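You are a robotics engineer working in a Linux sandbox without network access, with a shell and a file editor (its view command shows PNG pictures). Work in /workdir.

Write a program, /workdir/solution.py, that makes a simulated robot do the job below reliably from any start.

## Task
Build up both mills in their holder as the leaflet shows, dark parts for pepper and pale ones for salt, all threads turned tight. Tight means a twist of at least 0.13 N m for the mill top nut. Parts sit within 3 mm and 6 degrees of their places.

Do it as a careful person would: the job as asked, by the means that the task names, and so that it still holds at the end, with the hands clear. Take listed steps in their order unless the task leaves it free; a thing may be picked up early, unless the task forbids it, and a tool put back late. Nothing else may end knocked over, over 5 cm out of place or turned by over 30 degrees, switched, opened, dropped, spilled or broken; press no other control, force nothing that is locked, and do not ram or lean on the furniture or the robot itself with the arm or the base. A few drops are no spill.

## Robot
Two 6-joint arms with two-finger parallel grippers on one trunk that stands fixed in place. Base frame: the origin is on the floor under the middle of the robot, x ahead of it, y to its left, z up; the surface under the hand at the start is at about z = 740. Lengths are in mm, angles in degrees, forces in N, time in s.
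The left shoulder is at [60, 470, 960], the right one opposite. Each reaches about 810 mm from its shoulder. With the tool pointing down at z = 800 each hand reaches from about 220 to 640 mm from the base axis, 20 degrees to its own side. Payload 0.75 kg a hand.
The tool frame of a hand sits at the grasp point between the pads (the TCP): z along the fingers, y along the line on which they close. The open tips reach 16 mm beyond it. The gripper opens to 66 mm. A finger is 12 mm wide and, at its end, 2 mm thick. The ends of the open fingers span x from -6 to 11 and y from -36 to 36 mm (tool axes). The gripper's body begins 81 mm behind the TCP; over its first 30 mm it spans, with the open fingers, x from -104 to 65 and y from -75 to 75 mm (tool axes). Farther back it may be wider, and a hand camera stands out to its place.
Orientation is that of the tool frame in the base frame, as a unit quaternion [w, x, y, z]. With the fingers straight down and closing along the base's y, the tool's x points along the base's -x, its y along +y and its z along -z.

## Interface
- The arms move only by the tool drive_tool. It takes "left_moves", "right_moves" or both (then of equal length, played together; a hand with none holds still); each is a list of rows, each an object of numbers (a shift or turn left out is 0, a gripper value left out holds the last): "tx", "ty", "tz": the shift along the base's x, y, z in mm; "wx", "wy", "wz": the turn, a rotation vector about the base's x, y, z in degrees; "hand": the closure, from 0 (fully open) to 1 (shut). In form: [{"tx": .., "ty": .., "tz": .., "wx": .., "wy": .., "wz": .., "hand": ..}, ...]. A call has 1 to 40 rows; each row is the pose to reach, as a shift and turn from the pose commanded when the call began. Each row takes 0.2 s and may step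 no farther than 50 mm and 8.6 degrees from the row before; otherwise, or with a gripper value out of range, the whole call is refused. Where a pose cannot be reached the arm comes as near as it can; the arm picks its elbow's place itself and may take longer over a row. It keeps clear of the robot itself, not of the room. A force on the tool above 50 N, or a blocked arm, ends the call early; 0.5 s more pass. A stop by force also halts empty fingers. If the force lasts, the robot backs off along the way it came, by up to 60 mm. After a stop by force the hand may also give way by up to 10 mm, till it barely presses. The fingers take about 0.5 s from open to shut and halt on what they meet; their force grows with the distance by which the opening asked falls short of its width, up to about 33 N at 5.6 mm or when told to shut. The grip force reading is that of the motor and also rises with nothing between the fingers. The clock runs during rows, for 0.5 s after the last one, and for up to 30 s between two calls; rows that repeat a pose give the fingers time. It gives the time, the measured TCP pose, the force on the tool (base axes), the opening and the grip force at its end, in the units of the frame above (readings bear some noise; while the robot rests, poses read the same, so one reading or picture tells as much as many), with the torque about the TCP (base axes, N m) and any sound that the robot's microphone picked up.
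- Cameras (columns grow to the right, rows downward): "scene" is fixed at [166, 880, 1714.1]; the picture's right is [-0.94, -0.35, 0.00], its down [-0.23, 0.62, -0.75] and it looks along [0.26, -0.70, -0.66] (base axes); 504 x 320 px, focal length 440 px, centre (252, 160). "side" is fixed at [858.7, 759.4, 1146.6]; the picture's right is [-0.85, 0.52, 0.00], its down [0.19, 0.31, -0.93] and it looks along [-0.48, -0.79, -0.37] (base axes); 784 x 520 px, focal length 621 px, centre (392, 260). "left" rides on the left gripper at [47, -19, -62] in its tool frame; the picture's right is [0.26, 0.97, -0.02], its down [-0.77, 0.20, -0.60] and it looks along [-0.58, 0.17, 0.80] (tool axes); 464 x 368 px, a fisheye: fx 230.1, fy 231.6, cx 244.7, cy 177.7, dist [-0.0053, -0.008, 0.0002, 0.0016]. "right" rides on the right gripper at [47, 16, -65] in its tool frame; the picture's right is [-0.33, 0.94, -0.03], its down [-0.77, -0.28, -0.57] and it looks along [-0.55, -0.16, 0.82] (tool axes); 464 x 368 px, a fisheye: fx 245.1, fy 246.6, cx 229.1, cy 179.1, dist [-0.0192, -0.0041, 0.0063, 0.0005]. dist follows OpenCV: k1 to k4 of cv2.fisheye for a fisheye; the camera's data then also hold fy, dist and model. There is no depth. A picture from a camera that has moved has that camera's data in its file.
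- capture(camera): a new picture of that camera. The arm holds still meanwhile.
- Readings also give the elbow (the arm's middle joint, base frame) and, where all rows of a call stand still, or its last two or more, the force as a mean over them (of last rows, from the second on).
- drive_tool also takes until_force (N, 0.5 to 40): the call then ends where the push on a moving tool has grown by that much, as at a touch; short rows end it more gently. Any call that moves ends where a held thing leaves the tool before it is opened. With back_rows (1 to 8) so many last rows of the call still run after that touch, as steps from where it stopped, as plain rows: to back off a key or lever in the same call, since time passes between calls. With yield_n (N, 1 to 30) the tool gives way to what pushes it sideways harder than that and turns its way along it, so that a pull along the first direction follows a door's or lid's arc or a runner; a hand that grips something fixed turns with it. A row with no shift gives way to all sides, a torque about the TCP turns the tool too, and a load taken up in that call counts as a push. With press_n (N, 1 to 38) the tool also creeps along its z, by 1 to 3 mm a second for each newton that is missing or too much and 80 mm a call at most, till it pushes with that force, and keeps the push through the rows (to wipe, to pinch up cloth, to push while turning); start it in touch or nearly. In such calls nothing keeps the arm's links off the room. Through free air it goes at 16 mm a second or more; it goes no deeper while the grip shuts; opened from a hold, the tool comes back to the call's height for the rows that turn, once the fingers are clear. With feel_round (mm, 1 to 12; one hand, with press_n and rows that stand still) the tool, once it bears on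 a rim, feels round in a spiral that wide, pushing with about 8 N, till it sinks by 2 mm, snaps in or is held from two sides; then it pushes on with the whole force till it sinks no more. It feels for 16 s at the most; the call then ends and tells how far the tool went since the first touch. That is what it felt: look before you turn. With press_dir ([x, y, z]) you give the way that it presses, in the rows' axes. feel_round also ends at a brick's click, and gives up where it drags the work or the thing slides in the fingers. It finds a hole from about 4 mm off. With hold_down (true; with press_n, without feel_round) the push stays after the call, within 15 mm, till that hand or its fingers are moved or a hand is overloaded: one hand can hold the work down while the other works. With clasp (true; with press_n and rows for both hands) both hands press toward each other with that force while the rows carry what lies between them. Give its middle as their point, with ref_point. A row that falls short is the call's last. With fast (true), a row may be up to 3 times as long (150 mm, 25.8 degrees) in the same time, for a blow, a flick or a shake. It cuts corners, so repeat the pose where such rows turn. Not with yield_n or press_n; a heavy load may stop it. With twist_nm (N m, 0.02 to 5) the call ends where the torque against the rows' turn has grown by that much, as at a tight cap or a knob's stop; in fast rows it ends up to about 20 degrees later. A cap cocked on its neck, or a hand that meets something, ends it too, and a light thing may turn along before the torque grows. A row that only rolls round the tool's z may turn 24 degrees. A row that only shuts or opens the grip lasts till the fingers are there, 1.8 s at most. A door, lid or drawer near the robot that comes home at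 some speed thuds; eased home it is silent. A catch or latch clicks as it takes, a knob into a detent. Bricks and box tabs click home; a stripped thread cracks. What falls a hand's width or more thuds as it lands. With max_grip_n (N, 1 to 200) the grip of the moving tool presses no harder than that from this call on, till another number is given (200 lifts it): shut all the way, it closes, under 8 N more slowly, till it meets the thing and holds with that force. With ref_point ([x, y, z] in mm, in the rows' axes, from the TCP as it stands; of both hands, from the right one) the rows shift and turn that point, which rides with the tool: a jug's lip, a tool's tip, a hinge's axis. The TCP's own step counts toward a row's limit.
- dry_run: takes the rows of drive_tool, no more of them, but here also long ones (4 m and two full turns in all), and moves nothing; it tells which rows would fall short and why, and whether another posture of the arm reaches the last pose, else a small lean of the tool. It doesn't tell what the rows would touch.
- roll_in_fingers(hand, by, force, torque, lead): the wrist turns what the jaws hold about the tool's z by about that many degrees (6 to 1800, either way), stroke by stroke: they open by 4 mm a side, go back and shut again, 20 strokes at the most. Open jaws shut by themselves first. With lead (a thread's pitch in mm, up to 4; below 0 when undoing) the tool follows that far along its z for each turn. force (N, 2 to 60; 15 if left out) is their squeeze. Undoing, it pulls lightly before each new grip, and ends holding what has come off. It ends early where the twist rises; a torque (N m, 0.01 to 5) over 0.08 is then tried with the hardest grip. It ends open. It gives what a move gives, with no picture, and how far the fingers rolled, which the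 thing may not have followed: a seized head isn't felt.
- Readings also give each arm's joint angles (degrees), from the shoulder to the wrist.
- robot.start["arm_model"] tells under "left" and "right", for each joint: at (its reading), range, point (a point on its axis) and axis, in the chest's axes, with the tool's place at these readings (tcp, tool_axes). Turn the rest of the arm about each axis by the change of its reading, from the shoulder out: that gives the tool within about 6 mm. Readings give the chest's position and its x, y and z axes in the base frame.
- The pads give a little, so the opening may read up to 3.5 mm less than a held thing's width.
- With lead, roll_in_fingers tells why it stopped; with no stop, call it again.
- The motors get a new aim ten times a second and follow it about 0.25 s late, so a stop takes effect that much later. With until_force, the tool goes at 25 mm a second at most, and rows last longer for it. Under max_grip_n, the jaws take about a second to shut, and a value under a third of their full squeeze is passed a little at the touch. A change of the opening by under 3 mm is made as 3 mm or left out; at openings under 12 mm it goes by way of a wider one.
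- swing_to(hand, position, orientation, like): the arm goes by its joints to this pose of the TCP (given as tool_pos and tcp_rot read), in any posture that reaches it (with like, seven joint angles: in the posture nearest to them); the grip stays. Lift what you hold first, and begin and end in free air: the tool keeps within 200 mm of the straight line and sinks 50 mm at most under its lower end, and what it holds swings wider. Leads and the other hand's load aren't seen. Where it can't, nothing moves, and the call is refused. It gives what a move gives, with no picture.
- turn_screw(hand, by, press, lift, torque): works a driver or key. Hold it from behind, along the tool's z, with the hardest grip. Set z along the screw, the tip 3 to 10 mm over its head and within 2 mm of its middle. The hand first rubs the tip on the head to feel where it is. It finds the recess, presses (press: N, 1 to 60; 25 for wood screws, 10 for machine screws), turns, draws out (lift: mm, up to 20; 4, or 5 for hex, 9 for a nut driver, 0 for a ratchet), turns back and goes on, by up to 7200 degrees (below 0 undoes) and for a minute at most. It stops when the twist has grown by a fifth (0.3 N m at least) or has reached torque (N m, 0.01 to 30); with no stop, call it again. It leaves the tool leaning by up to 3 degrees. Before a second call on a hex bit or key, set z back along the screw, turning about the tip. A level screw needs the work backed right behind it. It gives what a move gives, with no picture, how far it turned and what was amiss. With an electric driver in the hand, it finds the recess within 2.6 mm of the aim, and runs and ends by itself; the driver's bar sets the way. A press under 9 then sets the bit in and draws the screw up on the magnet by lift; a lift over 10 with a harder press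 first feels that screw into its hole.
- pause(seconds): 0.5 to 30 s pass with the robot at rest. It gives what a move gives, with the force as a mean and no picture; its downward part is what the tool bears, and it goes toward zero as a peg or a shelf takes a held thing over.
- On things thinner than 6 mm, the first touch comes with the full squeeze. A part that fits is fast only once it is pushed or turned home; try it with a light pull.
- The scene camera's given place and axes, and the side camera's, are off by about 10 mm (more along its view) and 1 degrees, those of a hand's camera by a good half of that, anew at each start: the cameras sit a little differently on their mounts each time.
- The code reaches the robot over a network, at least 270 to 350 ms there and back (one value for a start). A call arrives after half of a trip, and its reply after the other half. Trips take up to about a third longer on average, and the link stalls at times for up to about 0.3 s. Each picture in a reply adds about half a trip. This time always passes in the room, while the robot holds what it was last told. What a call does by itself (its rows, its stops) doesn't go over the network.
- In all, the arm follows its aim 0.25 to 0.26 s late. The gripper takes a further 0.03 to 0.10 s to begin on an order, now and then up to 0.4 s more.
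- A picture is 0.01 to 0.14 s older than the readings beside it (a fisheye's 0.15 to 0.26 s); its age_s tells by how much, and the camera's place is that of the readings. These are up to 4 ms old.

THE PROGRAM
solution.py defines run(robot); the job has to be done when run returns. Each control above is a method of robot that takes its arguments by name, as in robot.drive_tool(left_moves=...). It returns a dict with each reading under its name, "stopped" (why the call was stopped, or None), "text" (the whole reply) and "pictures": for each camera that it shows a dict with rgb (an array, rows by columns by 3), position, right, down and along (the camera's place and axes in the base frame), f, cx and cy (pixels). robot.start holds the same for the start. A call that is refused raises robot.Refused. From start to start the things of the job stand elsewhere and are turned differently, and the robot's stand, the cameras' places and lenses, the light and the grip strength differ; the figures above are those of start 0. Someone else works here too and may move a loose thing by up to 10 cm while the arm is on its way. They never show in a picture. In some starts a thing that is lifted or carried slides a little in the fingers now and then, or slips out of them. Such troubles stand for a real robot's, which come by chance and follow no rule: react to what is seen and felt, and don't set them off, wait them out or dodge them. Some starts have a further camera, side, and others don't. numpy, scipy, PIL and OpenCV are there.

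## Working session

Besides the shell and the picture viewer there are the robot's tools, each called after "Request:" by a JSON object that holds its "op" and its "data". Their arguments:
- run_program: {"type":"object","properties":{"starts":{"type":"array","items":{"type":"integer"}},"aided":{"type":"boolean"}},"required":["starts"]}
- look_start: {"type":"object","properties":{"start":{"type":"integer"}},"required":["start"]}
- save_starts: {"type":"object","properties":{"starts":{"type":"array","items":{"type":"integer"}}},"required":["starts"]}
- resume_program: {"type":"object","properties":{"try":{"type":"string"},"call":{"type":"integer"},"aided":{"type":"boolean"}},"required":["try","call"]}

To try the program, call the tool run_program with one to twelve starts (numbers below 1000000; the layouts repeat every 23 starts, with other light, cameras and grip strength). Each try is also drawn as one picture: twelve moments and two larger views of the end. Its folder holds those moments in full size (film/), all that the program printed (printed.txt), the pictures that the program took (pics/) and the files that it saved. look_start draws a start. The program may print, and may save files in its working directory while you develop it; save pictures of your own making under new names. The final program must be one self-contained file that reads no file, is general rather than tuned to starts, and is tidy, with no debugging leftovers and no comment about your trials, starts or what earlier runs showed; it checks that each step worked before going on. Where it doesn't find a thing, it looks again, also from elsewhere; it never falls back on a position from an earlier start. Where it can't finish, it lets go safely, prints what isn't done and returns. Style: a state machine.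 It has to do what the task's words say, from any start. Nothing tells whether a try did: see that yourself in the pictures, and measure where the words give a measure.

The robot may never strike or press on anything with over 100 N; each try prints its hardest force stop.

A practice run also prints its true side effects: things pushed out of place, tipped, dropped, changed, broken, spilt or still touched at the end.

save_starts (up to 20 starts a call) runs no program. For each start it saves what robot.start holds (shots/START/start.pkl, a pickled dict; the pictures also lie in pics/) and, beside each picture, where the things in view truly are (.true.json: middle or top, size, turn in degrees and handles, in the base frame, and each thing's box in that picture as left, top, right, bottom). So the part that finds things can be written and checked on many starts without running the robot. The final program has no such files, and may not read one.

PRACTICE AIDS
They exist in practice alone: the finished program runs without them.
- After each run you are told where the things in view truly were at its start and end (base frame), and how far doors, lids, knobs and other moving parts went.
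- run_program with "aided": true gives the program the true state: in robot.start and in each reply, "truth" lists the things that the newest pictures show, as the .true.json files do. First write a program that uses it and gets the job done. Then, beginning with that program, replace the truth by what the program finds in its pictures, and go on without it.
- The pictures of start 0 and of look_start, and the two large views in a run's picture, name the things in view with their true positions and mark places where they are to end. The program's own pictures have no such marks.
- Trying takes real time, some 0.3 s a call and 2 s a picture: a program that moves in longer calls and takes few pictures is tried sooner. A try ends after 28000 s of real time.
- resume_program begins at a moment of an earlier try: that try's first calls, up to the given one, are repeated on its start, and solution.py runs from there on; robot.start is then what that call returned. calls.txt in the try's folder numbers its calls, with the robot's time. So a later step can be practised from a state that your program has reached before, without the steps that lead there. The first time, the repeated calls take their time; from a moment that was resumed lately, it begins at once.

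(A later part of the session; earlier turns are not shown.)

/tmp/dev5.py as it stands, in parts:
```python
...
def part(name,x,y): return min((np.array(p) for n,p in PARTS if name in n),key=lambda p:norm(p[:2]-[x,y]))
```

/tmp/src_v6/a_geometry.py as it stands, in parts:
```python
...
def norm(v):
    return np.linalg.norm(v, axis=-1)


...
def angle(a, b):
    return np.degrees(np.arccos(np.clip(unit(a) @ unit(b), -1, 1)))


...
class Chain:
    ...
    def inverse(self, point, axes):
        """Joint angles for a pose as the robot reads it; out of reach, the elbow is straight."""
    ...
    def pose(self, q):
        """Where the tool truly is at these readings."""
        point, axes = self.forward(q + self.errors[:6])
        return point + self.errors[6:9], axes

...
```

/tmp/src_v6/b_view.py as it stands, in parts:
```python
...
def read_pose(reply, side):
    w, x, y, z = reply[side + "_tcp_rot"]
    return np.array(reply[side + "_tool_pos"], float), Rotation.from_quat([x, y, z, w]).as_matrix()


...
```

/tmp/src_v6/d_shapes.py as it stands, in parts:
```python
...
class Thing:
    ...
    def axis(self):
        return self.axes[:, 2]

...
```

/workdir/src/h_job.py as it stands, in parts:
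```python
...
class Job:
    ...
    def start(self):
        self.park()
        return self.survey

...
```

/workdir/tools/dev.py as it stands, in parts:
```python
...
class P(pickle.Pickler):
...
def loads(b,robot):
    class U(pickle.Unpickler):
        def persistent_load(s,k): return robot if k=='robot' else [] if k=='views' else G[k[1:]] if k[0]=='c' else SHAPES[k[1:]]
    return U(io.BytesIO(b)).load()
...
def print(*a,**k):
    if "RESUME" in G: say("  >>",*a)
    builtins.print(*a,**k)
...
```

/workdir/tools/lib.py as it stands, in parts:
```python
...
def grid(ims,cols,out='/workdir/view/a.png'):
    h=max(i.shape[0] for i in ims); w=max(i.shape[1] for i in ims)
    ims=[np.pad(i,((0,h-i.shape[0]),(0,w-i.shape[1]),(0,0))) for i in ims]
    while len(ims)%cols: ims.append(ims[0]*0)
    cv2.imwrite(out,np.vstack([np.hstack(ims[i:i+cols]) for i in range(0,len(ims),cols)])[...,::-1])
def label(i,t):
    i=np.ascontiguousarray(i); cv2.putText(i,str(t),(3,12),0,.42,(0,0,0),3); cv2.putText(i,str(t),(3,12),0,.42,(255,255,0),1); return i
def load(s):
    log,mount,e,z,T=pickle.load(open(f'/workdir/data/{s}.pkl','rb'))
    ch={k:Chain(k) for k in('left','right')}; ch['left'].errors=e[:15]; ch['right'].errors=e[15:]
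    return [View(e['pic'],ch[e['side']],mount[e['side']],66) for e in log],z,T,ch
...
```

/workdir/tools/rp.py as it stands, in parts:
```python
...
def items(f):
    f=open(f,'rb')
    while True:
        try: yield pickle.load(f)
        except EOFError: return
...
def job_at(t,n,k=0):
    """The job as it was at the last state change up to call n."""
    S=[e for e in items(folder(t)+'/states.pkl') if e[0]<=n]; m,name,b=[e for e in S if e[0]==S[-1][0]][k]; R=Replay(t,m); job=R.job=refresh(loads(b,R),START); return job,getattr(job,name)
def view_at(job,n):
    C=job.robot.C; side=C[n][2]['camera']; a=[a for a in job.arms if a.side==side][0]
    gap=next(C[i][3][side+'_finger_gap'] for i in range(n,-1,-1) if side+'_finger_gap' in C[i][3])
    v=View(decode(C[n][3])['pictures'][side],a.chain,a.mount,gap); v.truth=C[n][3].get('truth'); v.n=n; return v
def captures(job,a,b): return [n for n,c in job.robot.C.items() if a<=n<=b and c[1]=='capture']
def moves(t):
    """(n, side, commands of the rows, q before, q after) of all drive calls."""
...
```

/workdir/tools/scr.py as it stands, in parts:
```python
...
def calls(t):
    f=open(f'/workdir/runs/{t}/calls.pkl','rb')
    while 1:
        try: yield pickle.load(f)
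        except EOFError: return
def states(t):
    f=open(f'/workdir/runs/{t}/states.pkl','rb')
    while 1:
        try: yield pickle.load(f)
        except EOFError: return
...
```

View /workdir/view/a.png

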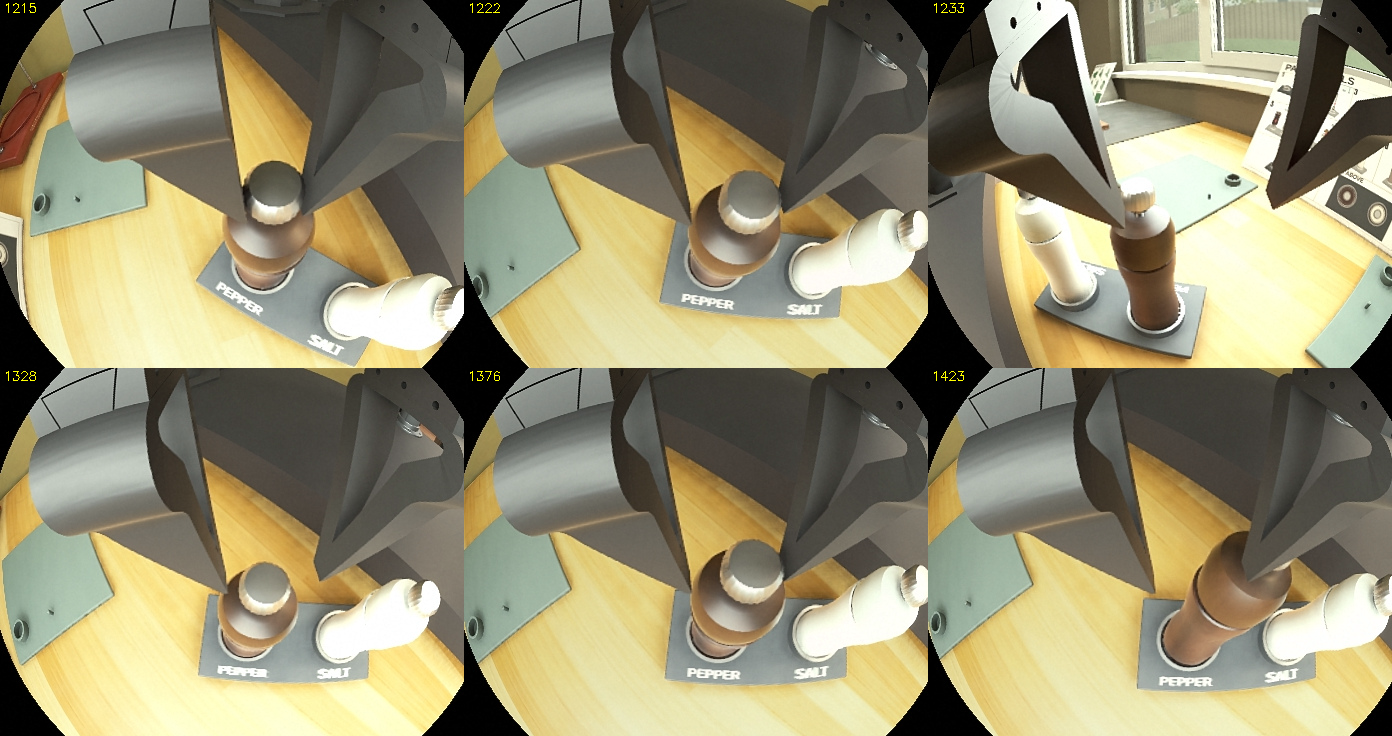

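```bash
cd /workdir/tools; cat > nuts2.py <<'E'
from rp import *
np.set_printoptions(precision=1)
for d in sorted(sum([glob.glob('/workdir/runs/'+g) for g in sys.argv[1:]],[])):
    if not os.path.exists(d+'/states.pkl'): continue
    S=list(items(d+'/states.pkl')); C={c[0]:(c[1],{k:v for k,v in c[3].items() if k!='pictures'}) for c in items(d+'/calls.pkl')}
    def truth(n,name,near=None):
        T=[t for t in C[n][1].get('truth') or [] if name in t['name']]
        return min(T,key=lambda t:0 if near is None else norm(t['centre']-near),default=None)
    line=None
    for (n,name,b),(m,nx,b2) in zip(S,S[1:]):
        if name not in('thread','regrip','screw','tighten'): continue
        job=loads(b,None)
        if job.part.kind!='nut': continue
        if name=='thread':
            if line: print(line)
            t=truth(n,'nut',job.arm.pose[0]); h=truth(n,'holder'); h0=np.array(h['centre']) if h else None
            line=f"{d[14:]} {n} {job.arm.side[0]} infing {np.degrees(job.grip.part.axis[:2])} m{job.grip.part.margin:.2f} true {t and t.get('tilt')}|"
        if name=='regrip':
            k=[i for i in range(n+1,m+1) if C[i][0]=='capture']
            h=k and truth(k[0],'holder'); t=k and truth(k[0],'nut',job.arm.pose[0])
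            line+=f" {angle(job.arm.pose[1][:,2],-Z):.0f}°"+(f"{norm(h['centre']-h0):.0f}" if h and h0 is not None else '?')+(f"t{t.get('tilt')}" if t and t.get('tilt',0)>1 else '')
    if line: print(line)
E
python3 nuts2.py '035*' '038*' '039*'
```

```text
035_start12 653 r infing [-1.   0.3] m0.54 true 1| 1°0 2°0 3°0 3°0 4°2
035_start12 767 l infing [-0.7  0.5] m0.53 true 1| 0°0 1°0 1°0 1°0 2°0
035_start14 744 l infing [-0.2  0.3] m0.51 true 1| 0°0 1°0 1°0 2°0 1°0
035_start14 859 r infing [-0.3 -0.1] m0.50 true 1| 2°0 1°0 1°0 1°0 2°0
035_start17 1002 r infing [-1.1 -0.1] m0.42 true 0| 1°0 1°0 2°0 2°0 2°0 2°0 4°0
035_start17 1183 l infing [-1.8  0.4] m0.48 true 1| 1°0 3°0 3°0 3°0 5°0 5°0 5°0
035_start23 825 l infing [-0.6 -0. ] m0.45 true 2| 1°0 2°0 3°0 2°1 3°1 3°1 3°1
035_start23 1002 r infing [-0.7 -0.1] m0.47 true 1| 1°0 3°0 3°0 3°0 4°0 5°0 5°0
035_start5 674 r infing [-0.8  0.2] m0.52 true 1| 1°0 2°0 3°0 3°0 3°0
035_start5 783 l infing [-0.5  0.1] m0.48 true 0| 0°0 0°0 1°0 1°0 2°0
035_start6 744 l infing [-0.1  0.2] m0.52 true 1| 1°0 2°0 1°0 2°0 3°0 3°0
035_start6 891 r infing [-0.9 -0. ] m0.46 true 1| 1°0 3°0 3°0 4°0 4°0 5°0
035_start9 657 l infing [-0.5  0.2] m0.51 true 1| 1°0 1°0 1°0 1°0 0°0
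035_start9 769 r infing [-0.9 -0. ] m0.37 true 1| 2°0 2°0 2°0 2°0 2°0
038_start11 737 l infing [-0.1  0.3] m0.55 true 1| 1°0 2°0 2°0 3°0 3°0
038_start11 890 r infing [-1. -0.] m0.44 true 0| 1°0 2°0 3°0 3°0 4°0
038_start13 833 l infing [0.7 0.3] m0.45 true 3| 1°0 2°0 1°0 1°0 2°0 2°0
038_start13 988 r infing [-0.4 -0.2] m0.43 true 0| 2°0 1°0 1°0 1°0 1°0 2°0 2°0
038_start16 817 r infing [-1.5 -0.1] m0.44 true 1| 1°0 1°0 2°0 1°0 2°0 2°0 3°0
038_start18 817 l infing [0.1 0.1] m0.50 true 1| 1°0 1°0 0°4 1°4 1°7 2°20
038_start7 958 l infing [-1.   0.3] m0.55 true 1| 1°0 3°0 3°0 5°0 5°0
038_start7 1094 r infing [-0.7 -0.1] m0.45 true 2| 1°0 1°0 1°0 1°0 2°0
038_start8 894 l infing [-0.4 -0. ] m0.45 true 1| 1°0 1°0 1°0 2°0 2°0 2°1 2°1
039_start16 668 r infing [-1.6 -0. ] m0.41 true 1| 1°0 1°0 2°1 1°1 2°1 2°1 2°1
039_start18 744 l infing [-0.1  0.1] m0.51 true 1| 0°0 1°0 2°0 3°5 5°5
039_start18 948 r infing [8.5 4.8] m0.36 true 6| 9°30t14 10°33
039_start19 882 l infing [-1.1 -0.3] m0.51 true 1| 1°2 0°2 0°2 0°2 1°2 0°2
039_start19 1069 r infing [-1.1 -0. ] m0.47 true 2| 2°1 2°1 2°1 2°1 2°1 2°1
039_start20 661 l infing [-1.5  0.2] m0.41 true 0| 1°1 1°1 1°1 1°1 1°1 1°1 1°1
039_start20 872 r infing [-1.6  0.1] m0.48 true 2| 2°0 2°0 2°0 2°0 3°0 3°0 5°2
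039_start27 764 l infing [ 0.3 -0.1] m0.53 true 1| 1°0 1°0 1°0 1°0 1°0 0°0
039_start27 1060 r infing [-1.4  0.2] m0.47 true 1| 1°3 1°3 1°2 2°4 3°4 4°18 1°18
039_start38 844 r infing [-1.5 -0.3] m0.36 true 1| 1°1 2°1 1°2 2°2 2°4
039_start38 961 l infing [-1.3  0.1] m0.51 true 2| 2°0 3°0 3°0 4°0 4°0
039_start8 841 l infing [-0.7  0.2] m0.44 true 2| 1°0 1°2 2°2 2°3 3°6 4°8 4°10
039_start8 1199 r infing [ 8.3 -3. ] m0.46 true 3| 9°8 8°39 9°39 8°43 9°57t13
```

```bash
cd /workdir/tools; sed -n '332,400p' /tmp/lg/039_start16 | grep -vE 'take_stock|start|survey' | cut -c1-200; ./py <<'E'
job,st=job_at('039_start16',849,-1)
ns=captures(job,849,866)+captures(job,1090,1103)
grid([label(view_at(job,n).rgb[::-1,::-1],n) for n in ns],2)
C=job.robot.C; ch=job.arms[0].chain
np.set_printoptions(precision=1)
print(job.table,job.pose[1][:,2],job.pose[1][:,1])
for n in list(range(856,865)):
    r=C[n][3]
    if 'left_tool_pos' in r:
        q=ch.inverse(*read_pose(r,'left')); p,A=ch.pose(q); print(n,p+A@[3,0,12],q,r['left_contact_force'],r['left_finger_gap'],(r.get('stopped') or '')[:60])
E
```

```text
849 pick 13 left salt nut None [657.9 129.1 743.6] pitch 30 h 10 aside
856 pick nut [654.8 130.6 744.9] mv [-3.1 1.5 1.4] tilt 1.2 m 0.40 tf [5.2 -3.6 2.1] tilt 0
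 likeness 1.20 tilt 1
 likeness 0.06 tilt 162
 adv 861 True (-8.7 4.6 22.7) (-6.1 3.8 11.7) (-3.2 2.2 5.3) (-1.2 1.0 4.7) (1.8 -0.6 4.5)
 >> pick: the nut isn't in the fingers
862 recover 13
930 choose 13
 loose nut(661,130):0.95 holder 0.31
930 rearrange 13
930 pick 13 left salt nut None [661.4 130.5 743.2] pitch 30 h 10 aside
935 pick nut [659.7 130.9 745.] mv [-1.7 0.5 1.8] tilt 1.7 m 0.39 tf [5.3 -3.9 2.] tilt 0
 likeness 1.19 tilt 2
 likeness 0.14 tilt 164
 adv 940 True (-9.7 4.8 21.8) (-6.3 2.9 12.5) (-2.4 0.5 6.5) (-1.0 1.8 2.8) (0.5 0.9 -0.6)
 >> pick: the nut isn't in the fingers
941 recover 13
1011 choose 13
 loose nut(663,133):1.15 holder 0.30
1011 rearrange 13
1011 pick 13 left salt nut None [663.3 133.5 743.7] pitch 30 h 10 aside
1016 pick nut [662. 134. 745.] mv [-1.2 0.5 1.3] tilt 1.1 m 0.41 tf [5. -3. 2.] tilt 0
 likeness 1.28 tilt 1
 likeness 0.16 tilt 163
 adv 1021 True (-9.1 4.3 20.9) (-6.1 3.1 12.8) (-3.5 1.8 6.8) (-2.0 0.7 2.5) (-0.2 -0.2 -0.4)
 >> pick: the nut isn't in the fingers
1022 recover 13
1090 choose 13
 loose nut(665,137):1.23 holder 0.30
1090 rearrange 13
1090 pick 13 left salt nut None [665.5 136.5 744.] pitch 36 h 10 aside
1095 pick nut [664.3 137.2 744.8] mv [-1.2 0.7 0.8] tilt 0.6 m 0.29 tf [4.7 -3.2 2.2] tilt 0
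 likeness 0.73 tilt 1
 likeness 0.00 tilt 165
 adv 1100 True (-10.9 6.4 21.5) (-7.2 4.0 11.5) (-4.0 2.2 5.8) (-1.5 0.8 2.1) (0.1 0.1 0.7)
 >> pick: the nut isn't in the fingers
1101 recover 13
729.9011032145008 [ 0.4 -0.2 -0.9] [0.5 0.9 0. ]
857 [646.1 135.3 768.8] [29.6 60.8 48.2  1.2 40.2 -2.4] [-16.7, 9.0, 3.2] 43.1 
858 [648.7 134.4 757.8] [29.5 63.3 45.1  1.2 41.4 -2.6] [-17.2, 10.3, 3.3] 43.1 
859 [651.5 132.9 751.4] [29.6 65.  43.   0.9 41.8 -2.4] [-18.7, 11.2, 4.1] 43.1 
860 [653.6 131.7 750.8] [29.6 65.8 41.4  0.9 42.5 -2.4] [-18.8, 11.4, 5.0] 43.1 
861 [656.6 130.  750.6] [29.6 66.6 39.9  0.9 42.7 -2.5] [-19.8, 11.8, 7.7] 43.1 
862 [657.2 128.9 751.8] [29.6 67.  39.   1.1 43.3 -2.2] [-10.7, 6.3, 6.7] 26.2 
863 [657.1 129.1 752.1] [29.6 67.  38.9  1.1 43.6 -1.9] [-10.4, 6.2, 1.7] 35.2 
864 [643.9 136.7 794. ] [29.6 57.9 48.8  1.  42.9 -1.8] [22.0, -12.5, -5.6] 35.2 
```

View /workdir/view/a.png

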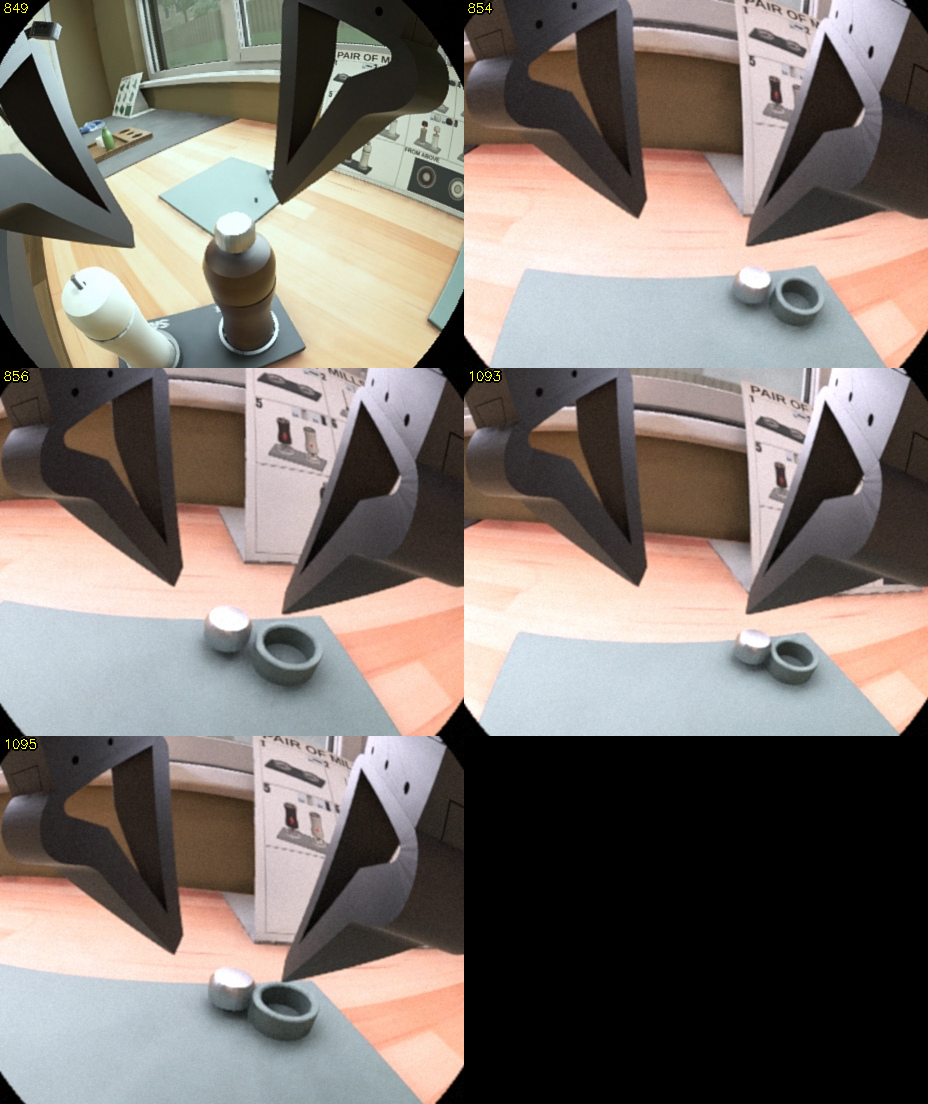

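```bash
cd /workdir/tools; ./lg 039_start27 60 175 'take_stock|loose' | cut -c1-200; echo ...; ./lg 039_start27 900 1020 'take_stock|loose|bear|adv' | cut -c1-220; echo ...; ./lg 039_start27 1100 1400 'take_stock|loose|bear' | cut -c1-220
```

```text
66 choose 0
66 tow 0
69 holder holder [560. -80.3 739.] mv [9.6 6.4 0.4] tilt 0.0 m 0.02 tf [-77. -7.7 15.] tilt 0 dyaw -2
 >> tow: the holder isn't where it should be
69 recover 0
69 start 0
73 survey 0
135 choose 0
135 tow 0
138 holder holder [479.3 -85. 739.9] mv [-0.6 0.6 0.7] tilt 0.0 m 0.38 tf [3.7 -3. 14.1] tilt 0 dyaw -0
 adv 143 True (-0.2 1.5 11.2) (-2.3 -1.4 4.3) (1.1 -1.2 3.7) (1.9 -0.6 1.7)
162 holder holder [301.7 -21.7 739.7] mv [-32. 33.6 -0.2] tilt 0.0 m 0.32 tf [4.3 -1.3 14.3] tilt 0 dyaw 0
162 choose 0
162 pick 0 left pepper shaft pepper [584.2 82. 822.7] pitch 42 h 42 
169 pick shaft [584.4 83.1 822.1] mv [0.2 1.1 -0.6] tilt 0.4 m 0.46 tf [3.6 -2.1 0.9] tilt 0 dyaw -22
 likeness 1.63 tilt 0
 likeness -0.24 tilt 179
 adv 174 True (-1.9 18.4 19.0) (-1.5 8.2 10.8) (-1.4 4.5 5.1) (-0.5 2.0 2.1) (-1.2 -0.1 -0.9)
175 lift 0
177 held shaft [2.4 0.3 10.8] mv [-0.4 0.3 -0.2] tilt 0.2 m 0.35 tf [4. -2.3 -0.] tilt 0 dyaw -0
...
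921 check 12
925 mill head [332.1 25.3 876.5] mv [0.8 2.5 0.1] tilt 0.7 m 0.44 tf [3.9 -0.3 1.5] tilt 0
925 check nut [331.2 24.9 902.6] mv [-0.8 -0.1 0.1] tilt 0.8 m 0.35 tf [4.8 -0.9 2.4] tilt 0
925 holder holder [283.1 5.6 738.9] mv [6.9 -21.6 -0.8] tilt 0.0 m 0.26 tf [3.9 -1.6 15.1] tilt 0 dyaw 0
925 choose 13
925 fetch 13
928 holder holder [281.8 3.9 737.2] mv [-1.3 -1.7 -1.7] tilt 0.0 m 0.31 tf [5.2 0.1 16.8] tilt 0 dyaw 0
 >> fetch: no clear way for the hand
951 recover 13
951 start 13
955 survey 13
1017 choose 13
1017 rearrange 13
1017 pick 13 right salt nut None [641.8 -295.8 746.6] pitch -15 h 10 aside
1022 pick nut [641.5 -296.1 746.] mv [-0.4 -0.3 -0.6] tilt 1.4 m 0.46 tf [2.5 -1.9 3.] tilt 0
 likeness 1.82 tilt 1
 likeness 0.32 tilt 163
...
1108 screw 13
1109 regrip 13
1113 regrip nut [275.8 -71. 905.2] mv [-0.6 -1. -1.2] tilt 0.0 m 0.36 tf [3.2 -0. 1.8] tilt 0
 adv 1116 True (1.1 1.6 0.1) (0.0 0.0 -0.4) (0.0 0.0 -0.4)
1118 screw 13
1119 regrip 13
1123 regrip nut [275.1 -72.8 904.5] mv [-0.8 -1.8 -0.8] tilt 0.0 m 0.37 tf [3.9 -0.2 1.5] tilt 0
 adv 1126 True (-1.0 0.1 -2.3) (-1.4 -1.0 -2.3) (-0.7 -1.4 -1.9)
1128 tighten 13
 twists 5 0 4 0 4 1 5 2 5 2 1 1 0 3 3 5 1 5 1 5 1 4 1 7 2 10 0 0 -3 7 -3 3 3 3 7 10 3 5 gap 21.4
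1166 regrip 13
1170 regrip nut [274.1 -72.2 904.5] mv [-1. 0.6 0.1] tilt 0.0 m 0.01 tf [4.9 -12.8 0.5] tilt 1
 >> regrip: the nut isn't where it was
1170 recover 13
1172 check 13
1177 mill head [279. -67.7 879.1] mv [-1.9 1.6 -0.] tilt 0.8 m 0.04 tf [1. -17.3 -1.1] tilt 0
1177 check nut [280.8 -70.7 905.] mv [-0.1 -1. -0.1] tilt 1.0 m 0.01 tf [-1.8 -14.3 0.] tilt 1
 >> check: the nut isn't on its mill
1177 recover 13
1177 start 13
1181 survey 13
1243 check 13
1247 mill head [275.6 -84.4 879.5] mv [-0.3 1.6 2.1] tilt 0.8 m 0.37 tf [4.4 -0.6 -1.5] tilt 0
1247 check nut [275.3 -84.4 905.3] mv [-0.4 0.3 -0.1] tilt 0.8 m 0.48 tf [3.7 -0.6 -0.3] tilt 1
1249 regrip 13
1253 regrip nut [276.2 -85.2 904.] mv [1. -0.7 -1.3] tilt 0.0 m 0.38 tf [2.8 0.2 1.] tilt 1
 adv 1258 True (-0.3 1.2 21.5) (-0.2 0.3 12.0) (-0.1 0.1 1.6) (-0.4 -1.0 -0.4) (-0.4 -1.0 -0.4)
1260 tighten 13
 >> salt nut: tight, the wrist read 0.21 N m
 twists 5 4 -1 5 -2 2 7 2 3 -3 5 6 3 6 8 5 7 2 8 7 13 14 14 12 16 17 16 19 19 19 21 20 21 21 gap 37.2
1297 check 13
1301 mill head [272.8 -86.3 879.] mv [-2.8 -1.9 -0.5] tilt 0.8 m 0.27 tf [4.2 -0.7 -1.] tilt 0
1301 check nut [272.8 -85.8 904.7] mv [-0. 0.8 -0.3] tilt 1.0 m 0.36 tf [4.2 -1.2 0.3] tilt 0
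1301 holder holder [307.8 -45.4 740.1] mv [-18.5 36.2 0.8] tilt 0.0 m 0.35 tf [3.2 -1.6 13.9] tilt 0 dyaw 1
1301 choose 14
1301 put_back 14
1304 holder holder [306.2 -43.5 739.6] mv [-1.7 2. -0.5] tilt 0.0 m 0.31 tf [4.8 -3.5 14.4] tilt 0 dyaw 0
 adv 1312 True (13.1 -25.8 22.9) (7.8 -20.7 17.0) (6.9 -15.7 11.2) (4.8 -10.2 7.3) (3.3 -6.4 3.9) (1.5 -4.5 2.6) (0.9 -1.0 1.6) (1.3 1.9 1.3)
1331 holder holder [463.9 -82.7 739.5] mv [-23.9 39.8 -0.1] tilt 0.0 m 0.35 tf [4.1 -2.3 14.5] tilt 0 dyaw -0
1331 put_back 14
1331 finish 14
 >> pepper mill: built up and tight
 >> salt mill: built up and tight
```

```bash
cd /workdir/tools; grep -B9 -A4 '>> \(lower\|pick\|survey\)' /tmp/lg/039_start19 /tmp/lg/039_start38 /tmp/lg/039_start18 -h | grep -v loose | cut -c1-190
```

```text
246 lift 3
248 held ring [4.9 0. 11.1] mv [0.7 0. 0.3] tilt 0.6 m 0.05 tf [-0.2 1.7 1.4] tilt 14
248 aim 3 gap 32.0
253 held ring [3.2 0.1 9.4] mv [-1.1 0.1 -1.4] tilt 2.6 m 0.01 tf [0.5 2.8 -1.7] tilt 15
253 mill cup [282.1 -18.1 755.6] mv [0. 0. 0.] tilt 0.0 m 0.00 
253 rod shaft [284.4 -17.4 824.1] mv [1.6 1.3 0.5] tilt 1.1 m 0.41 tf [-0.4 2.4 -0.1] tilt 0 dyaw -1
253 thread 3
 adv 264 True (1.7 -0.4 11.9) (-0.7 0.4 7.8) (-0.7 0.4 5.6) (-0.5 0.0 2.9) (-0.4 0.0 1.3) (-0.4 0.1 0.1) (0.0 0.8 -2.3) (-0.9 0.7 -3.2) (-1.2 0.7 -4.8) (-1.5 0.2 -7.7)
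264 lower 3
 >> lower: a pose was out of reach
269 recover 3
269 lift 3
271 held ring [0.3 -0.8 16.6] mv [0.1 0.1 -0.1] tilt 1.3 m 0.47 tf [-6.7 -0.4 0.4] tilt 0
271 put_aside 3 gap 32.0
--
286 survey 3
348 take_stock shaft [376.4 32.8 824.7] mv [-1.1 -0.1 0.3] tilt 0.5 m 0.15 tf [-1.4 2.2 -0.7] tilt 0 dyaw -0
348 take_stock shaft [285.3 -17. 825.4] mv [-1.3 0.4 1.1] tilt 0.5 m 0.28 tf [-1.3 2. -1.4] tilt 0 dyaw -1
348 choose 3
348 pick 3 right salt ring salt [336.1 -151.5 742.4] pitch 30 h 9 
353 pick ring [337.5 -152.3 743.4] mv [1.4 -0.9 1.] tilt 3.8 m 0.17 tf [-60.5 24.3 -1.4] tilt 0
 likeness 0.51 tilt 4
 adv 358 True (13.0 -5.8 23.1) (5.8 -2.5 11.4) (3.3 -2.3 6.3) (1.4 -1.1 3.0) (-0.5 -0.6 0.5)
 >> pick: the ring isn't in the fingers
359 recover 3
361 start 3
367 survey 3
429 take_stock shaft [376.4 32.3 824.1] mv [-1.1 -0.3 -0.5] tilt 0.1 m 0.21 tf [-1.4 2.7 -0.1] tilt 0 dyaw -0
--
211 check 2
216 mill cup [366.4 -30.1 752.3] mv [0.6 0.5 -0.2] tilt 0.0 m 0.39 
216 check ring [365.9 -30.9 760.] mv [-0.5 -0.8 0.3] tilt 0.4 m 0.31 tf [-0.9 -0.1 1.] tilt 0
216 choose 3
216 pick 3 left pepper ring pepper [477.8 404.6 737.4] pitch 30 h 9 
223 pick ring [479.2 404.4 738.5] mv [1.4 -0.2 1.1] tilt 0.7 m 0.24 tf [1.8 53.6 0.5] tilt 0
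 likeness 0.73 tilt 1
 likeness 0.27 tilt 178
 adv 228 True (11.0 8.8 21.3) (6.2 4.0 13.1) (3.5 2.3 6.3) (1.7 -0.0 3.8) (0.8 0.3 0.1)
 >> pick: the ring isn't in the fingers
229 recover 3
231 start 3
235 survey 3
 ! 280 {} stopped in row 6 (right hand): the arm was blocked (upper arm on something outside)
 >> survey: stopped in row 6 (right hand): the arm was blocked (upper arm on something outside)
280 recover 3
280 start 3
284 survey 3
346 take_stock shaft [260.4 -22.8 822.7] mv [0.4 0.2 0.5] tilt 1.2 m 0.17 tf [-0.4 0.8 -0.7] tilt 0 dyaw 1
--
 feel 517 (-0.5 0.0 9.9) (-0.4 -0.1 7.3) (-0.8 0.3 4.5) (-0.3 -0.3 2.7) (-0.1 -0.6 2.6) (-0.0 -0.6 2.5) (0.2 -0.8 2.7) (0.3 -0.3 2.6) (1.0 -1.6 2.4) (0.2 0.1 2.5)
519 check 8
523 mill body [324.4 59.1 803.6] mv [1.6 -2. -1.1] tilt 0.1 m 0.35 tf [-1.4 0.9 0.4] tilt 0
523 check guide [324.9 60.2 858.3] mv [0.4 1.1 0.5] tilt 1.3 m 0.20 tf [-0.9 0.8 -0.3] tilt 0
523 choose 9
523 pick 9 right salt guide None [463. -273.3 748.] pitch 0 h 11 
528 pick guide [462.1 -273.3 749.2] mv [-1. 0.1 1.2] tilt 2.0 m 0.21 tf [50.9 -57.7 -2.2] tilt 0
 likeness 0.69 tilt 2
 adv 533 True (2.0 0.9 26.0) (0.9 0.7 13.7) (-1.3 -0.5 6.7) (-1.8 -0.6 1.6) (0.7 0.3 0.6)
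 >> pick: the guide isn't in the fingers
534 recover 9
536 start 9
540 survey 9
602 take_stock shaft [325.7 59.6 824.4] mv [1.1 1.1 -0.9] tilt 0.5 m 0.14 tf [-2.7 0.4 -1.4] tilt 0 dyaw 0
```

```bash
cd /workdir/tools; ./py <<'E'
job,st=job_at('039_start38',235)
C=job.robot.C; ch=job.arms[1].chain
np.set_printoptions(precision=1)
for n in range(264,282):
    r=C[n][3]
    if 'right_tool_pos' in r:
        q=ch.inverse(*read_pose(r,'right')); print(n,r['right_tool_pos'],q,r['right_joint angles'],r['right_elbow'],r['right_contact_force'],len(C[n][2].get('right_moves',[])))
print(C[280][3]['text'][:600])
for m in moves('039_start38'):
    if m[0]==280: print(m[2])
E
sed -n '/^class Chain/,$p' ../src/a_geometry.py; grep -l "something outside" /workdir/runs/*/dev.txt /workdir/runs/*/printed.txt
```

```text
265 [280.6, -370.3, 999.4] [ 24.3 -20.9 122.8   0.   78.1  -0.7] [24.3, -20.9, 0.0, 122.9, 0.0, 78.1, -0.8] [12.9, -491.2, 1260.8] [-1.4, -0.9, -3.8] 0
266 [280.6, -370.3, 999.4] [ 24.3 -20.9 122.8   0.   78.1  -0.7] [24.3, -20.9, 0.0, 122.9, 0.0, 78.1, -0.8] [12.9, -491.2, 1260.8] [-1.6, -1.0, -3.6] 0
267 [310.3, -341.3, 965.5] [ 44.8  -6.9 120.7 -25.9  76.9 -31.9] [44.8, -6.9, 0.0, 120.7, -25.9, 76.9, -31.9] [76.1, -454.1, 1265.0] [-5.2, -6.4, -1.2] 10
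269 [499.2, -485.7, 974.8] [  -9.7   13.    91.3   18.    70.8 -100.2] [-9.7, 13.0, 0.0, 91.3, 18.0, 70.8, -100.3] [184.1, -491.0, 1238.8] [-10.1, 1.7, -1.7] 10
271 [538.0, -491.7, 979.1] [  -3.9   24.8   70.6    3.2   84.7 -110. ] [-4.0, 24.8, 0.0, 70.7, 3.2, 84.6, -110.1] [239.9, -482.1, 1207.1] [-14.3, 0.2, -3.6] 5
273 [567.6, -187.5, 977.5] [  37.2   39.9   49.2  -24.5   80.1 -137.1] [37.1, 39.9, 0.0, 49.2, -24.4, 80.0, -137.1] [249.9, -325.9, 1152.1] [-13.6, -9.3, -2.8] 11
275 [563.3, -109.0, 968.4] [  42.    45.8   40.4  -20.7   76.2 -151.9] [42.0, 45.8, 0.0, 40.4, -20.7, 76.1, -152.0] [250.9, -297.8, 1125.8] [-16.0, -14.1, -3.6] 4
277 [443.0, -268.7, 975.9] [ 24.3   7.9  97.5   8.4  62.5 -33.9] [24.3, 7.9, 0.0, 97.5, 8.3, 62.6, -33.9] [151.0, -429.0, 1249.0] [12.4, 4.9, 0.6] 20
278 [403.4, -293.9, 971.5] [ 20.9  -0.2 109.2  14.1  59.6 -10. ] [20.9, -0.1, 0.0, 109.2, 14.1, 59.5, -10.1] [115.0, -449.1, 1260.1] [10.6, 5.0, 0.8] 5
280 [240.3, -337.3, 973.3] [ 38.3 -31.6 136.6  -2.4  63.3  25.4] [38.3, -31.6, 0.0, 136.7, -2.5, 63.3, 25.5] [-24.1, -536.0, 1247.1] [3.0, 1.1, -2.3] 6
281 [240.3, -337.3, 973.3] [ 38.3 -31.6 136.6  -2.4  63.3  25.4] [38.3, -31.6, 0.0, 136.7, -2.5, 63.3, 25.5] [-24.1, -536.0, 1247.1] [2.6, 0.7, -0.5] 0
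time_s: 540.8
left_tool_pos: [279.9, 370.5, 999.7]
left_tcp_rot: [0.0, 0.218, 0.976, 0.001]
left_contact_force: [0.2, -0.4, 1.5]
left_moment: [-0.01, 0.22, 0.05]
left_finger_gap: 65.8
left_finger_force: 0.0
left_joint angles: [24.5, -21.0, 0.0, 123.0, -0.1, 78.1, -0.8]
left_elbow: [13.0, 492.0, 1260.9]
right_tool_pos: [240.3, -337.3, 973.3]
right_tcp_rot: [0.097, -0.119, 0.987, 0.037]
right_contact_force: [3.0, 1.1, -2.3]
right_moment: [0.02, -0.15, 0.02]
right_finger_gap: 66.0
right_finger_force: 0.1
right_joint angles: [38.3, -31.6, 0.0, 136.7, -2.5, 63.3, 25.5]
right_elbow: [-24.1, -536.0, 
[[ 20.7  -1.6 109.1  14.3  59.6  -9.9]
 [ 24.6  -8.3 114.7  10.9  60.3  -2.8]
 [ 28.4 -15.  120.3   7.5  61.1   4.3]
 [ 32.3 -21.7 126.    4.1  61.8  11.5]
 [ 36.1 -28.3 131.6   0.7  62.5  18.6]
 [ 40.  -35.  137.2  -2.7  63.3  25.7]
 [ 40.  -35.  137.2  -2.7  63.3  25.7]]
class Chain:
    """One arm's six joints, with the errors of their readings and of the camera's mount."""
    UPPER, FORE, HAND, BEND = 305.85, 300.0, 200.0, 11.225
    LOW = np.array([-170, -100, 20, -168, 14, -168])
    HIGH = np.array([170, 68.5, 172, 168, 120, 168])
    STOPS = np.array([173, 69.5, 175, 171, 123, 171])  # no order goes beyond these

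    def __init__(self, side):
        self.side = side
        self.sign = 1 if side == "right" else -1
        self.shoulder = np.array([60, -470 * self.sign, 960.0])
        self.errors = np.zeros(15)

    def forward(self, q):
        """The tool's pose as the robot reads it."""
        base = turn(self.sign * q[0] * Z)
        fore = base @ turn((q[1] + q[2]) * Y)
        axes = fore @ turn(self.sign * q[3] * Z) @ turn(q[4] * Y) @ turn(self.sign * q[5] * Z)
        upper = base @ turn((q[1] + self.BEND) * Y)
        return self.shoulder + self.UPPER * upper[:, 2] + self.FORE * fore[:, 2] + self.HAND * axes[:, 2], axes

    def inverse(self, point, axes):
        """Joint angles for a pose as the robot reads it; out of reach, the elbow is straight."""
        wrist = point - self.HAND * axes[:, 2] - self.shoulder
        elbow = np.arccos(min(1, (wrist @ wrist - self.UPPER ** 2 - self.FORE ** 2) / (2 * self.UPPER * self.FORE)))
        lean = (np.arctan2(norm(wrist[:2]), wrist[2])
                - np.arctan2(self.FORE * np.sin(elbow), self.UPPER + self.FORE * np.cos(elbow)))
        q1, q2 = np.degrees(lean) - self.BEND, np.degrees(elbow) + self.BEND
        m = (turn(bearing(wrist) * Z) @ turn((q1 + q2) * Y)).T @ axes
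        return np.array([self.sign * bearing(wrist), q1, q2, self.sign * bearing(m[:, 2]),
                         angle(m[2], Z), self.sign * bearing(m[2] * [-1, 1, 1])])

    def pose(self, q):
        """Where the tool truly is at these readings."""
        point, axes = self.forward(q + self.errors[:6])
        return point + self.errors[6:9], axes

    def solve(self, point, axes):
        """The readings at which the tool truly has this pose."""
        return self.inverse(point - self.errors[6:9], axes) - self.errors[:6]

    def slack(self, q):
        """Degrees left to the nearest joint limit or singular posture."""
        return min((q - self.LOW).min(), (self.HIGH - q).min())

    def passes(self, q, wrist):
        """Whether the arm can pass through this posture, with its wrist bent by so many degrees at least."""
        return (q > [-172, -102, 12, -172, wrist, -172]).all() and (q < self.STOPS + 0.5).all()

    def within_reach(self, point, axes, reach=598):
        """Joint angles for a pose, drawn in toward the shoulder if the arm is too short for it."""
        wrist = point - self.HAND * axes[:, 2] - self.shoulder
        spare = np.sqrt(max(reach ** 2 - wrist[2] ** 2, 1e4)) - norm(wrist[:2])
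        return self.solve(point + min(spare, 0) * heading(bearing(wrist)), axes)

    def between(self, start, end, step, degrees):
        """Joint angles from start (left out) to end, with the tool's steps kept this small."""
        poses = [self.forward(q) for q in np.linspace(start, end, 7)]
        need = max(max(norm(a[0] - b[0]) / step, norm(turn_vector(a[1] @ b[1].T)) / degrees)
                   for a, b in zip(poses, poses[1:]))
        count = int(max(6 * need, abs(end - start).max() / 12)) + 1
        return list(np.linspace(start, end, count + 1)[1:])
/workdir/runs/032_start17/dev.txt
/workdir/runs/035_start17/dev.txt
/workdir/runs/039_start38/dev.txt
/workdir/runs/032_start17/printed.txt
/workdir/runs/035_start17/printed.txt
/workdir/runs/039_start38/printed.txt
```

```bash
cd /workdir/tools; grep -h "something outside" /workdir/runs/03[25]_start17/dev.txt | grep '!' | cut -c1-150; ./py <<'E'
np.set_printoptions(precision=0)
for d in sorted(glob.glob('/workdir/runs/03[0589]*')):
    if not os.path.exists(d+'/calls.pkl'): continue
    S={e[0]:e[1] for e in items(d+'/states.pkl')}; o=d[14:]
    R=[(c[0],{k:v for k,v in c[3].items() if 'elbow' in k or 'joint' in k}) for c in items(d+'/calls.pkl') if 'left_elbow' in c[3]]
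    for s in('left','right'):
        n,r=min(R,key=lambda e:e[1][s+'_elbow'][0]); st=S[max([k for k in S if k<n],default=0)]
        o+=f" | {s[0]} {np.array(r[s+'_elbow'])} q {np.array(r[s+'_joint angles'][:2])} {st}"
    print(o)
E
```

```text
   ! 77 drive_tool {} stopped in row 14 (right hand): the arm was blocked (hand on something outside); the commanded pose is now the measured one | 
   ! 77 drive_tool {} stopped in row 13 (right hand): the arm was blocked (hand on something outside); the commanded pose is now the measured one | 
   ! 96 drive_tool {} stopped in row 6 (right hand): the arm was blocked (hand on something outside); the commanded pose is now the measured one | 
030_start0 | l [ -56.  518. 1239.] q [ 23. -36.] survey | r [ -48. -519. 1242.] q [ 25. -34.] survey
030_start1 | l [ -20.  513. 1252.] q [ 28. -29.] survey | r [ -22. -514. 1251.] q [ 28. -29.] survey
030_start2 | l [ -19.  513. 1252.] q [ 28. -28.] survey | r [ -20. -513. 1252.] q [ 28. -28.] survey
030_start3 | l [ -33.  524. 1246.] q [ 30. -32.] survey | r [ -35. -517. 1247.] q [ 26. -32.] survey
035_start11 | l [ -19.  512. 1253.] q [ 28. -28.] survey | r [ -20. -512. 1252.] q [ 28. -28.] survey
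035_start12 | l [ -23.  515. 1251.] q [ 28. -29.] survey | r [ -21. -512. 1252.] q [ 28. -29.] survey
035_start14 | l [ -22.  528. 1249.] q [ 35. -30.] survey | r [ -31. -543. 1243.] q [ 39. -34.] survey
035_start17 | l [ -49.  530. 1239.] q [ 29. -35.] survey | r [ -66. -539. 1230.] q [ 29. -39.] survey
035_start23 | l [ -54.  515. 1240.] q [ 22. -35.] survey | r [ -37. -535. 1242.] q [ 34. -34.] survey
035_start5 | l [ -19.  512. 1252.] q [ 28. -28.] survey | r [ -17. -511. 1253.] q [ 28. -28.] survey
035_start6 | l [ -20.  513. 1252.] q [ 28. -28.] survey | r [ -20. -513. 1252.] q [ 28. -29.] survey
035_start9 | l [ -20.  512. 1252.] q [ 28. -28.] survey | r [ -20. -512. 1252.] q [ 28. -28.] survey
038_start10 | l [ -47.  519. 1242.] q [ 24. -34.] survey | r [ -57. -542. 1233.] q [ 32. -38.] survey
038_start11 | l [ -18.  512. 1253.] q [ 28. -28.] survey | r [ -20. -513. 1252.] q [ 28. -28.] survey
038_start13 | l [ -52.  540. 1236.] q [ 32. -37.] survey | r [ -63. -527. 1234.] q [ 25. -38.] survey
038_start16 | l [ -58.  526. 1237.] q [ 25. -36.] survey | r [ -48. -545. 1236.] q [ 35. -37.] survey
038_start18 | l [ -62.  522. 1236.] q [ 23. -37.] survey | r [ -60. -530. 1235.] q [ 26. -37.] survey
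038_start19 | l [ -53.  543. 1235.] q [ 33. -37.] survey | r [ -45. -542. 1238.] q [ 34. -36.] survey
038_start7 | l [ -25.  528. 1248.] q [ 34. -31.] survey | r [ -37. -547. 1240.] q [ 38. -35.] survey
038_start8 | l [ -66.  535. 1231.] q [ 27. -39.] survey | r [ -40. -527. 1244.] q [ 30. -33.] survey
039_start10 | l [ -22.  513. 1252.] q [ 28. -29.] survey | r [ -20. -513. 1252.] q [ 28. -28.] survey
039_start16 | l [ -47.  544. 1237.] q [ 34. -36.] survey | r [ -55. -523. 1239.] q [ 25. -36.] survey
039_start18 | l [ -45.  528. 1241.] q [ 29. -34.] survey | r [ -52. -535. 1237.] q [ 30. -36.] survey
039_start19 | l [ -42.  529. 1242.] q [ 30. -34.] survey | r [ -35. -523. 1246.] q [ 29. -32.] survey
039_start20 | l [ -18.  512. 1253.] q [ 28. -28.] survey | r [ -20. -513. 1252.] q [ 28. -28.] survey
039_start27 | l [ -44.  527. 1242.] q [ 29. -34.] survey | r [ -50. -531. 1239.] q [ 29. -36.] survey
039_start38 | l [ -41.  546. 1239.] q [ 37. -36.] survey | r [ -24. -536. 1247.] q [ 38. -32.] survey
039_start8 | l [ -42.  525. 1243.] q [ 28. -34.] survey | r [ -55. -525. 1238.] q [ 26. -36.] survey
```

View /workdir/runs/039_start38/film.png

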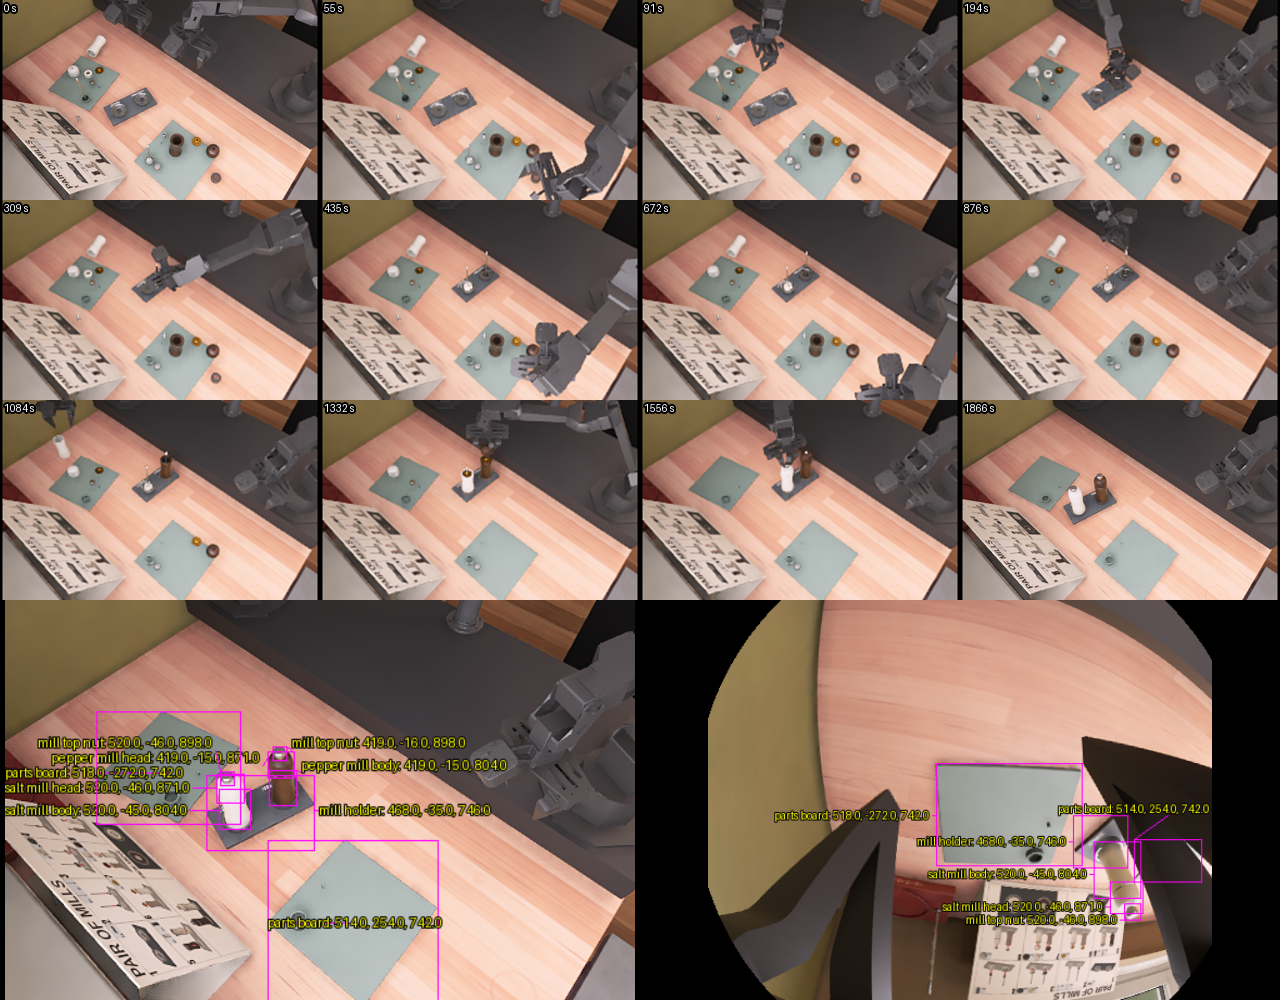

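```bash
cd /workdir/tools; ls ../shots | wc -l; ./py <<'E'
ims=[]; seen=set()
for d in sorted(glob.glob('/workdir/shots/*'),key=lambda d:int(d.split('/')[-1])):
    s=int(d.split('/')[-1])
    if s%23 in seen: continue
    seen.add(s%23); p=pickle.load(open(d+'/start.pkl','rb'))['pictures']['scene']
    x,y=np.meshgrid(np.arange(800,150,-3.),np.arange(-450,-850,-3.),indexing='ij'); P=np.dstack([x,y,0*x+740])-p['position']
    L=P@np.array([p['right'],p['down'],p['along']]).T; uv=L[...,:2]/L[...,2:]*p['f']+[p['cx'],p['cy']]
    im=cv2.remap(np.asarray(p['rgb'],np.uint8),uv.astype(np.float32),None,1); im[::4,50]=(0,255,255); im[::4,83]=(0,255,255); ims.append(label(im,s))
grid(ims,8)
E
```

```text
28
```

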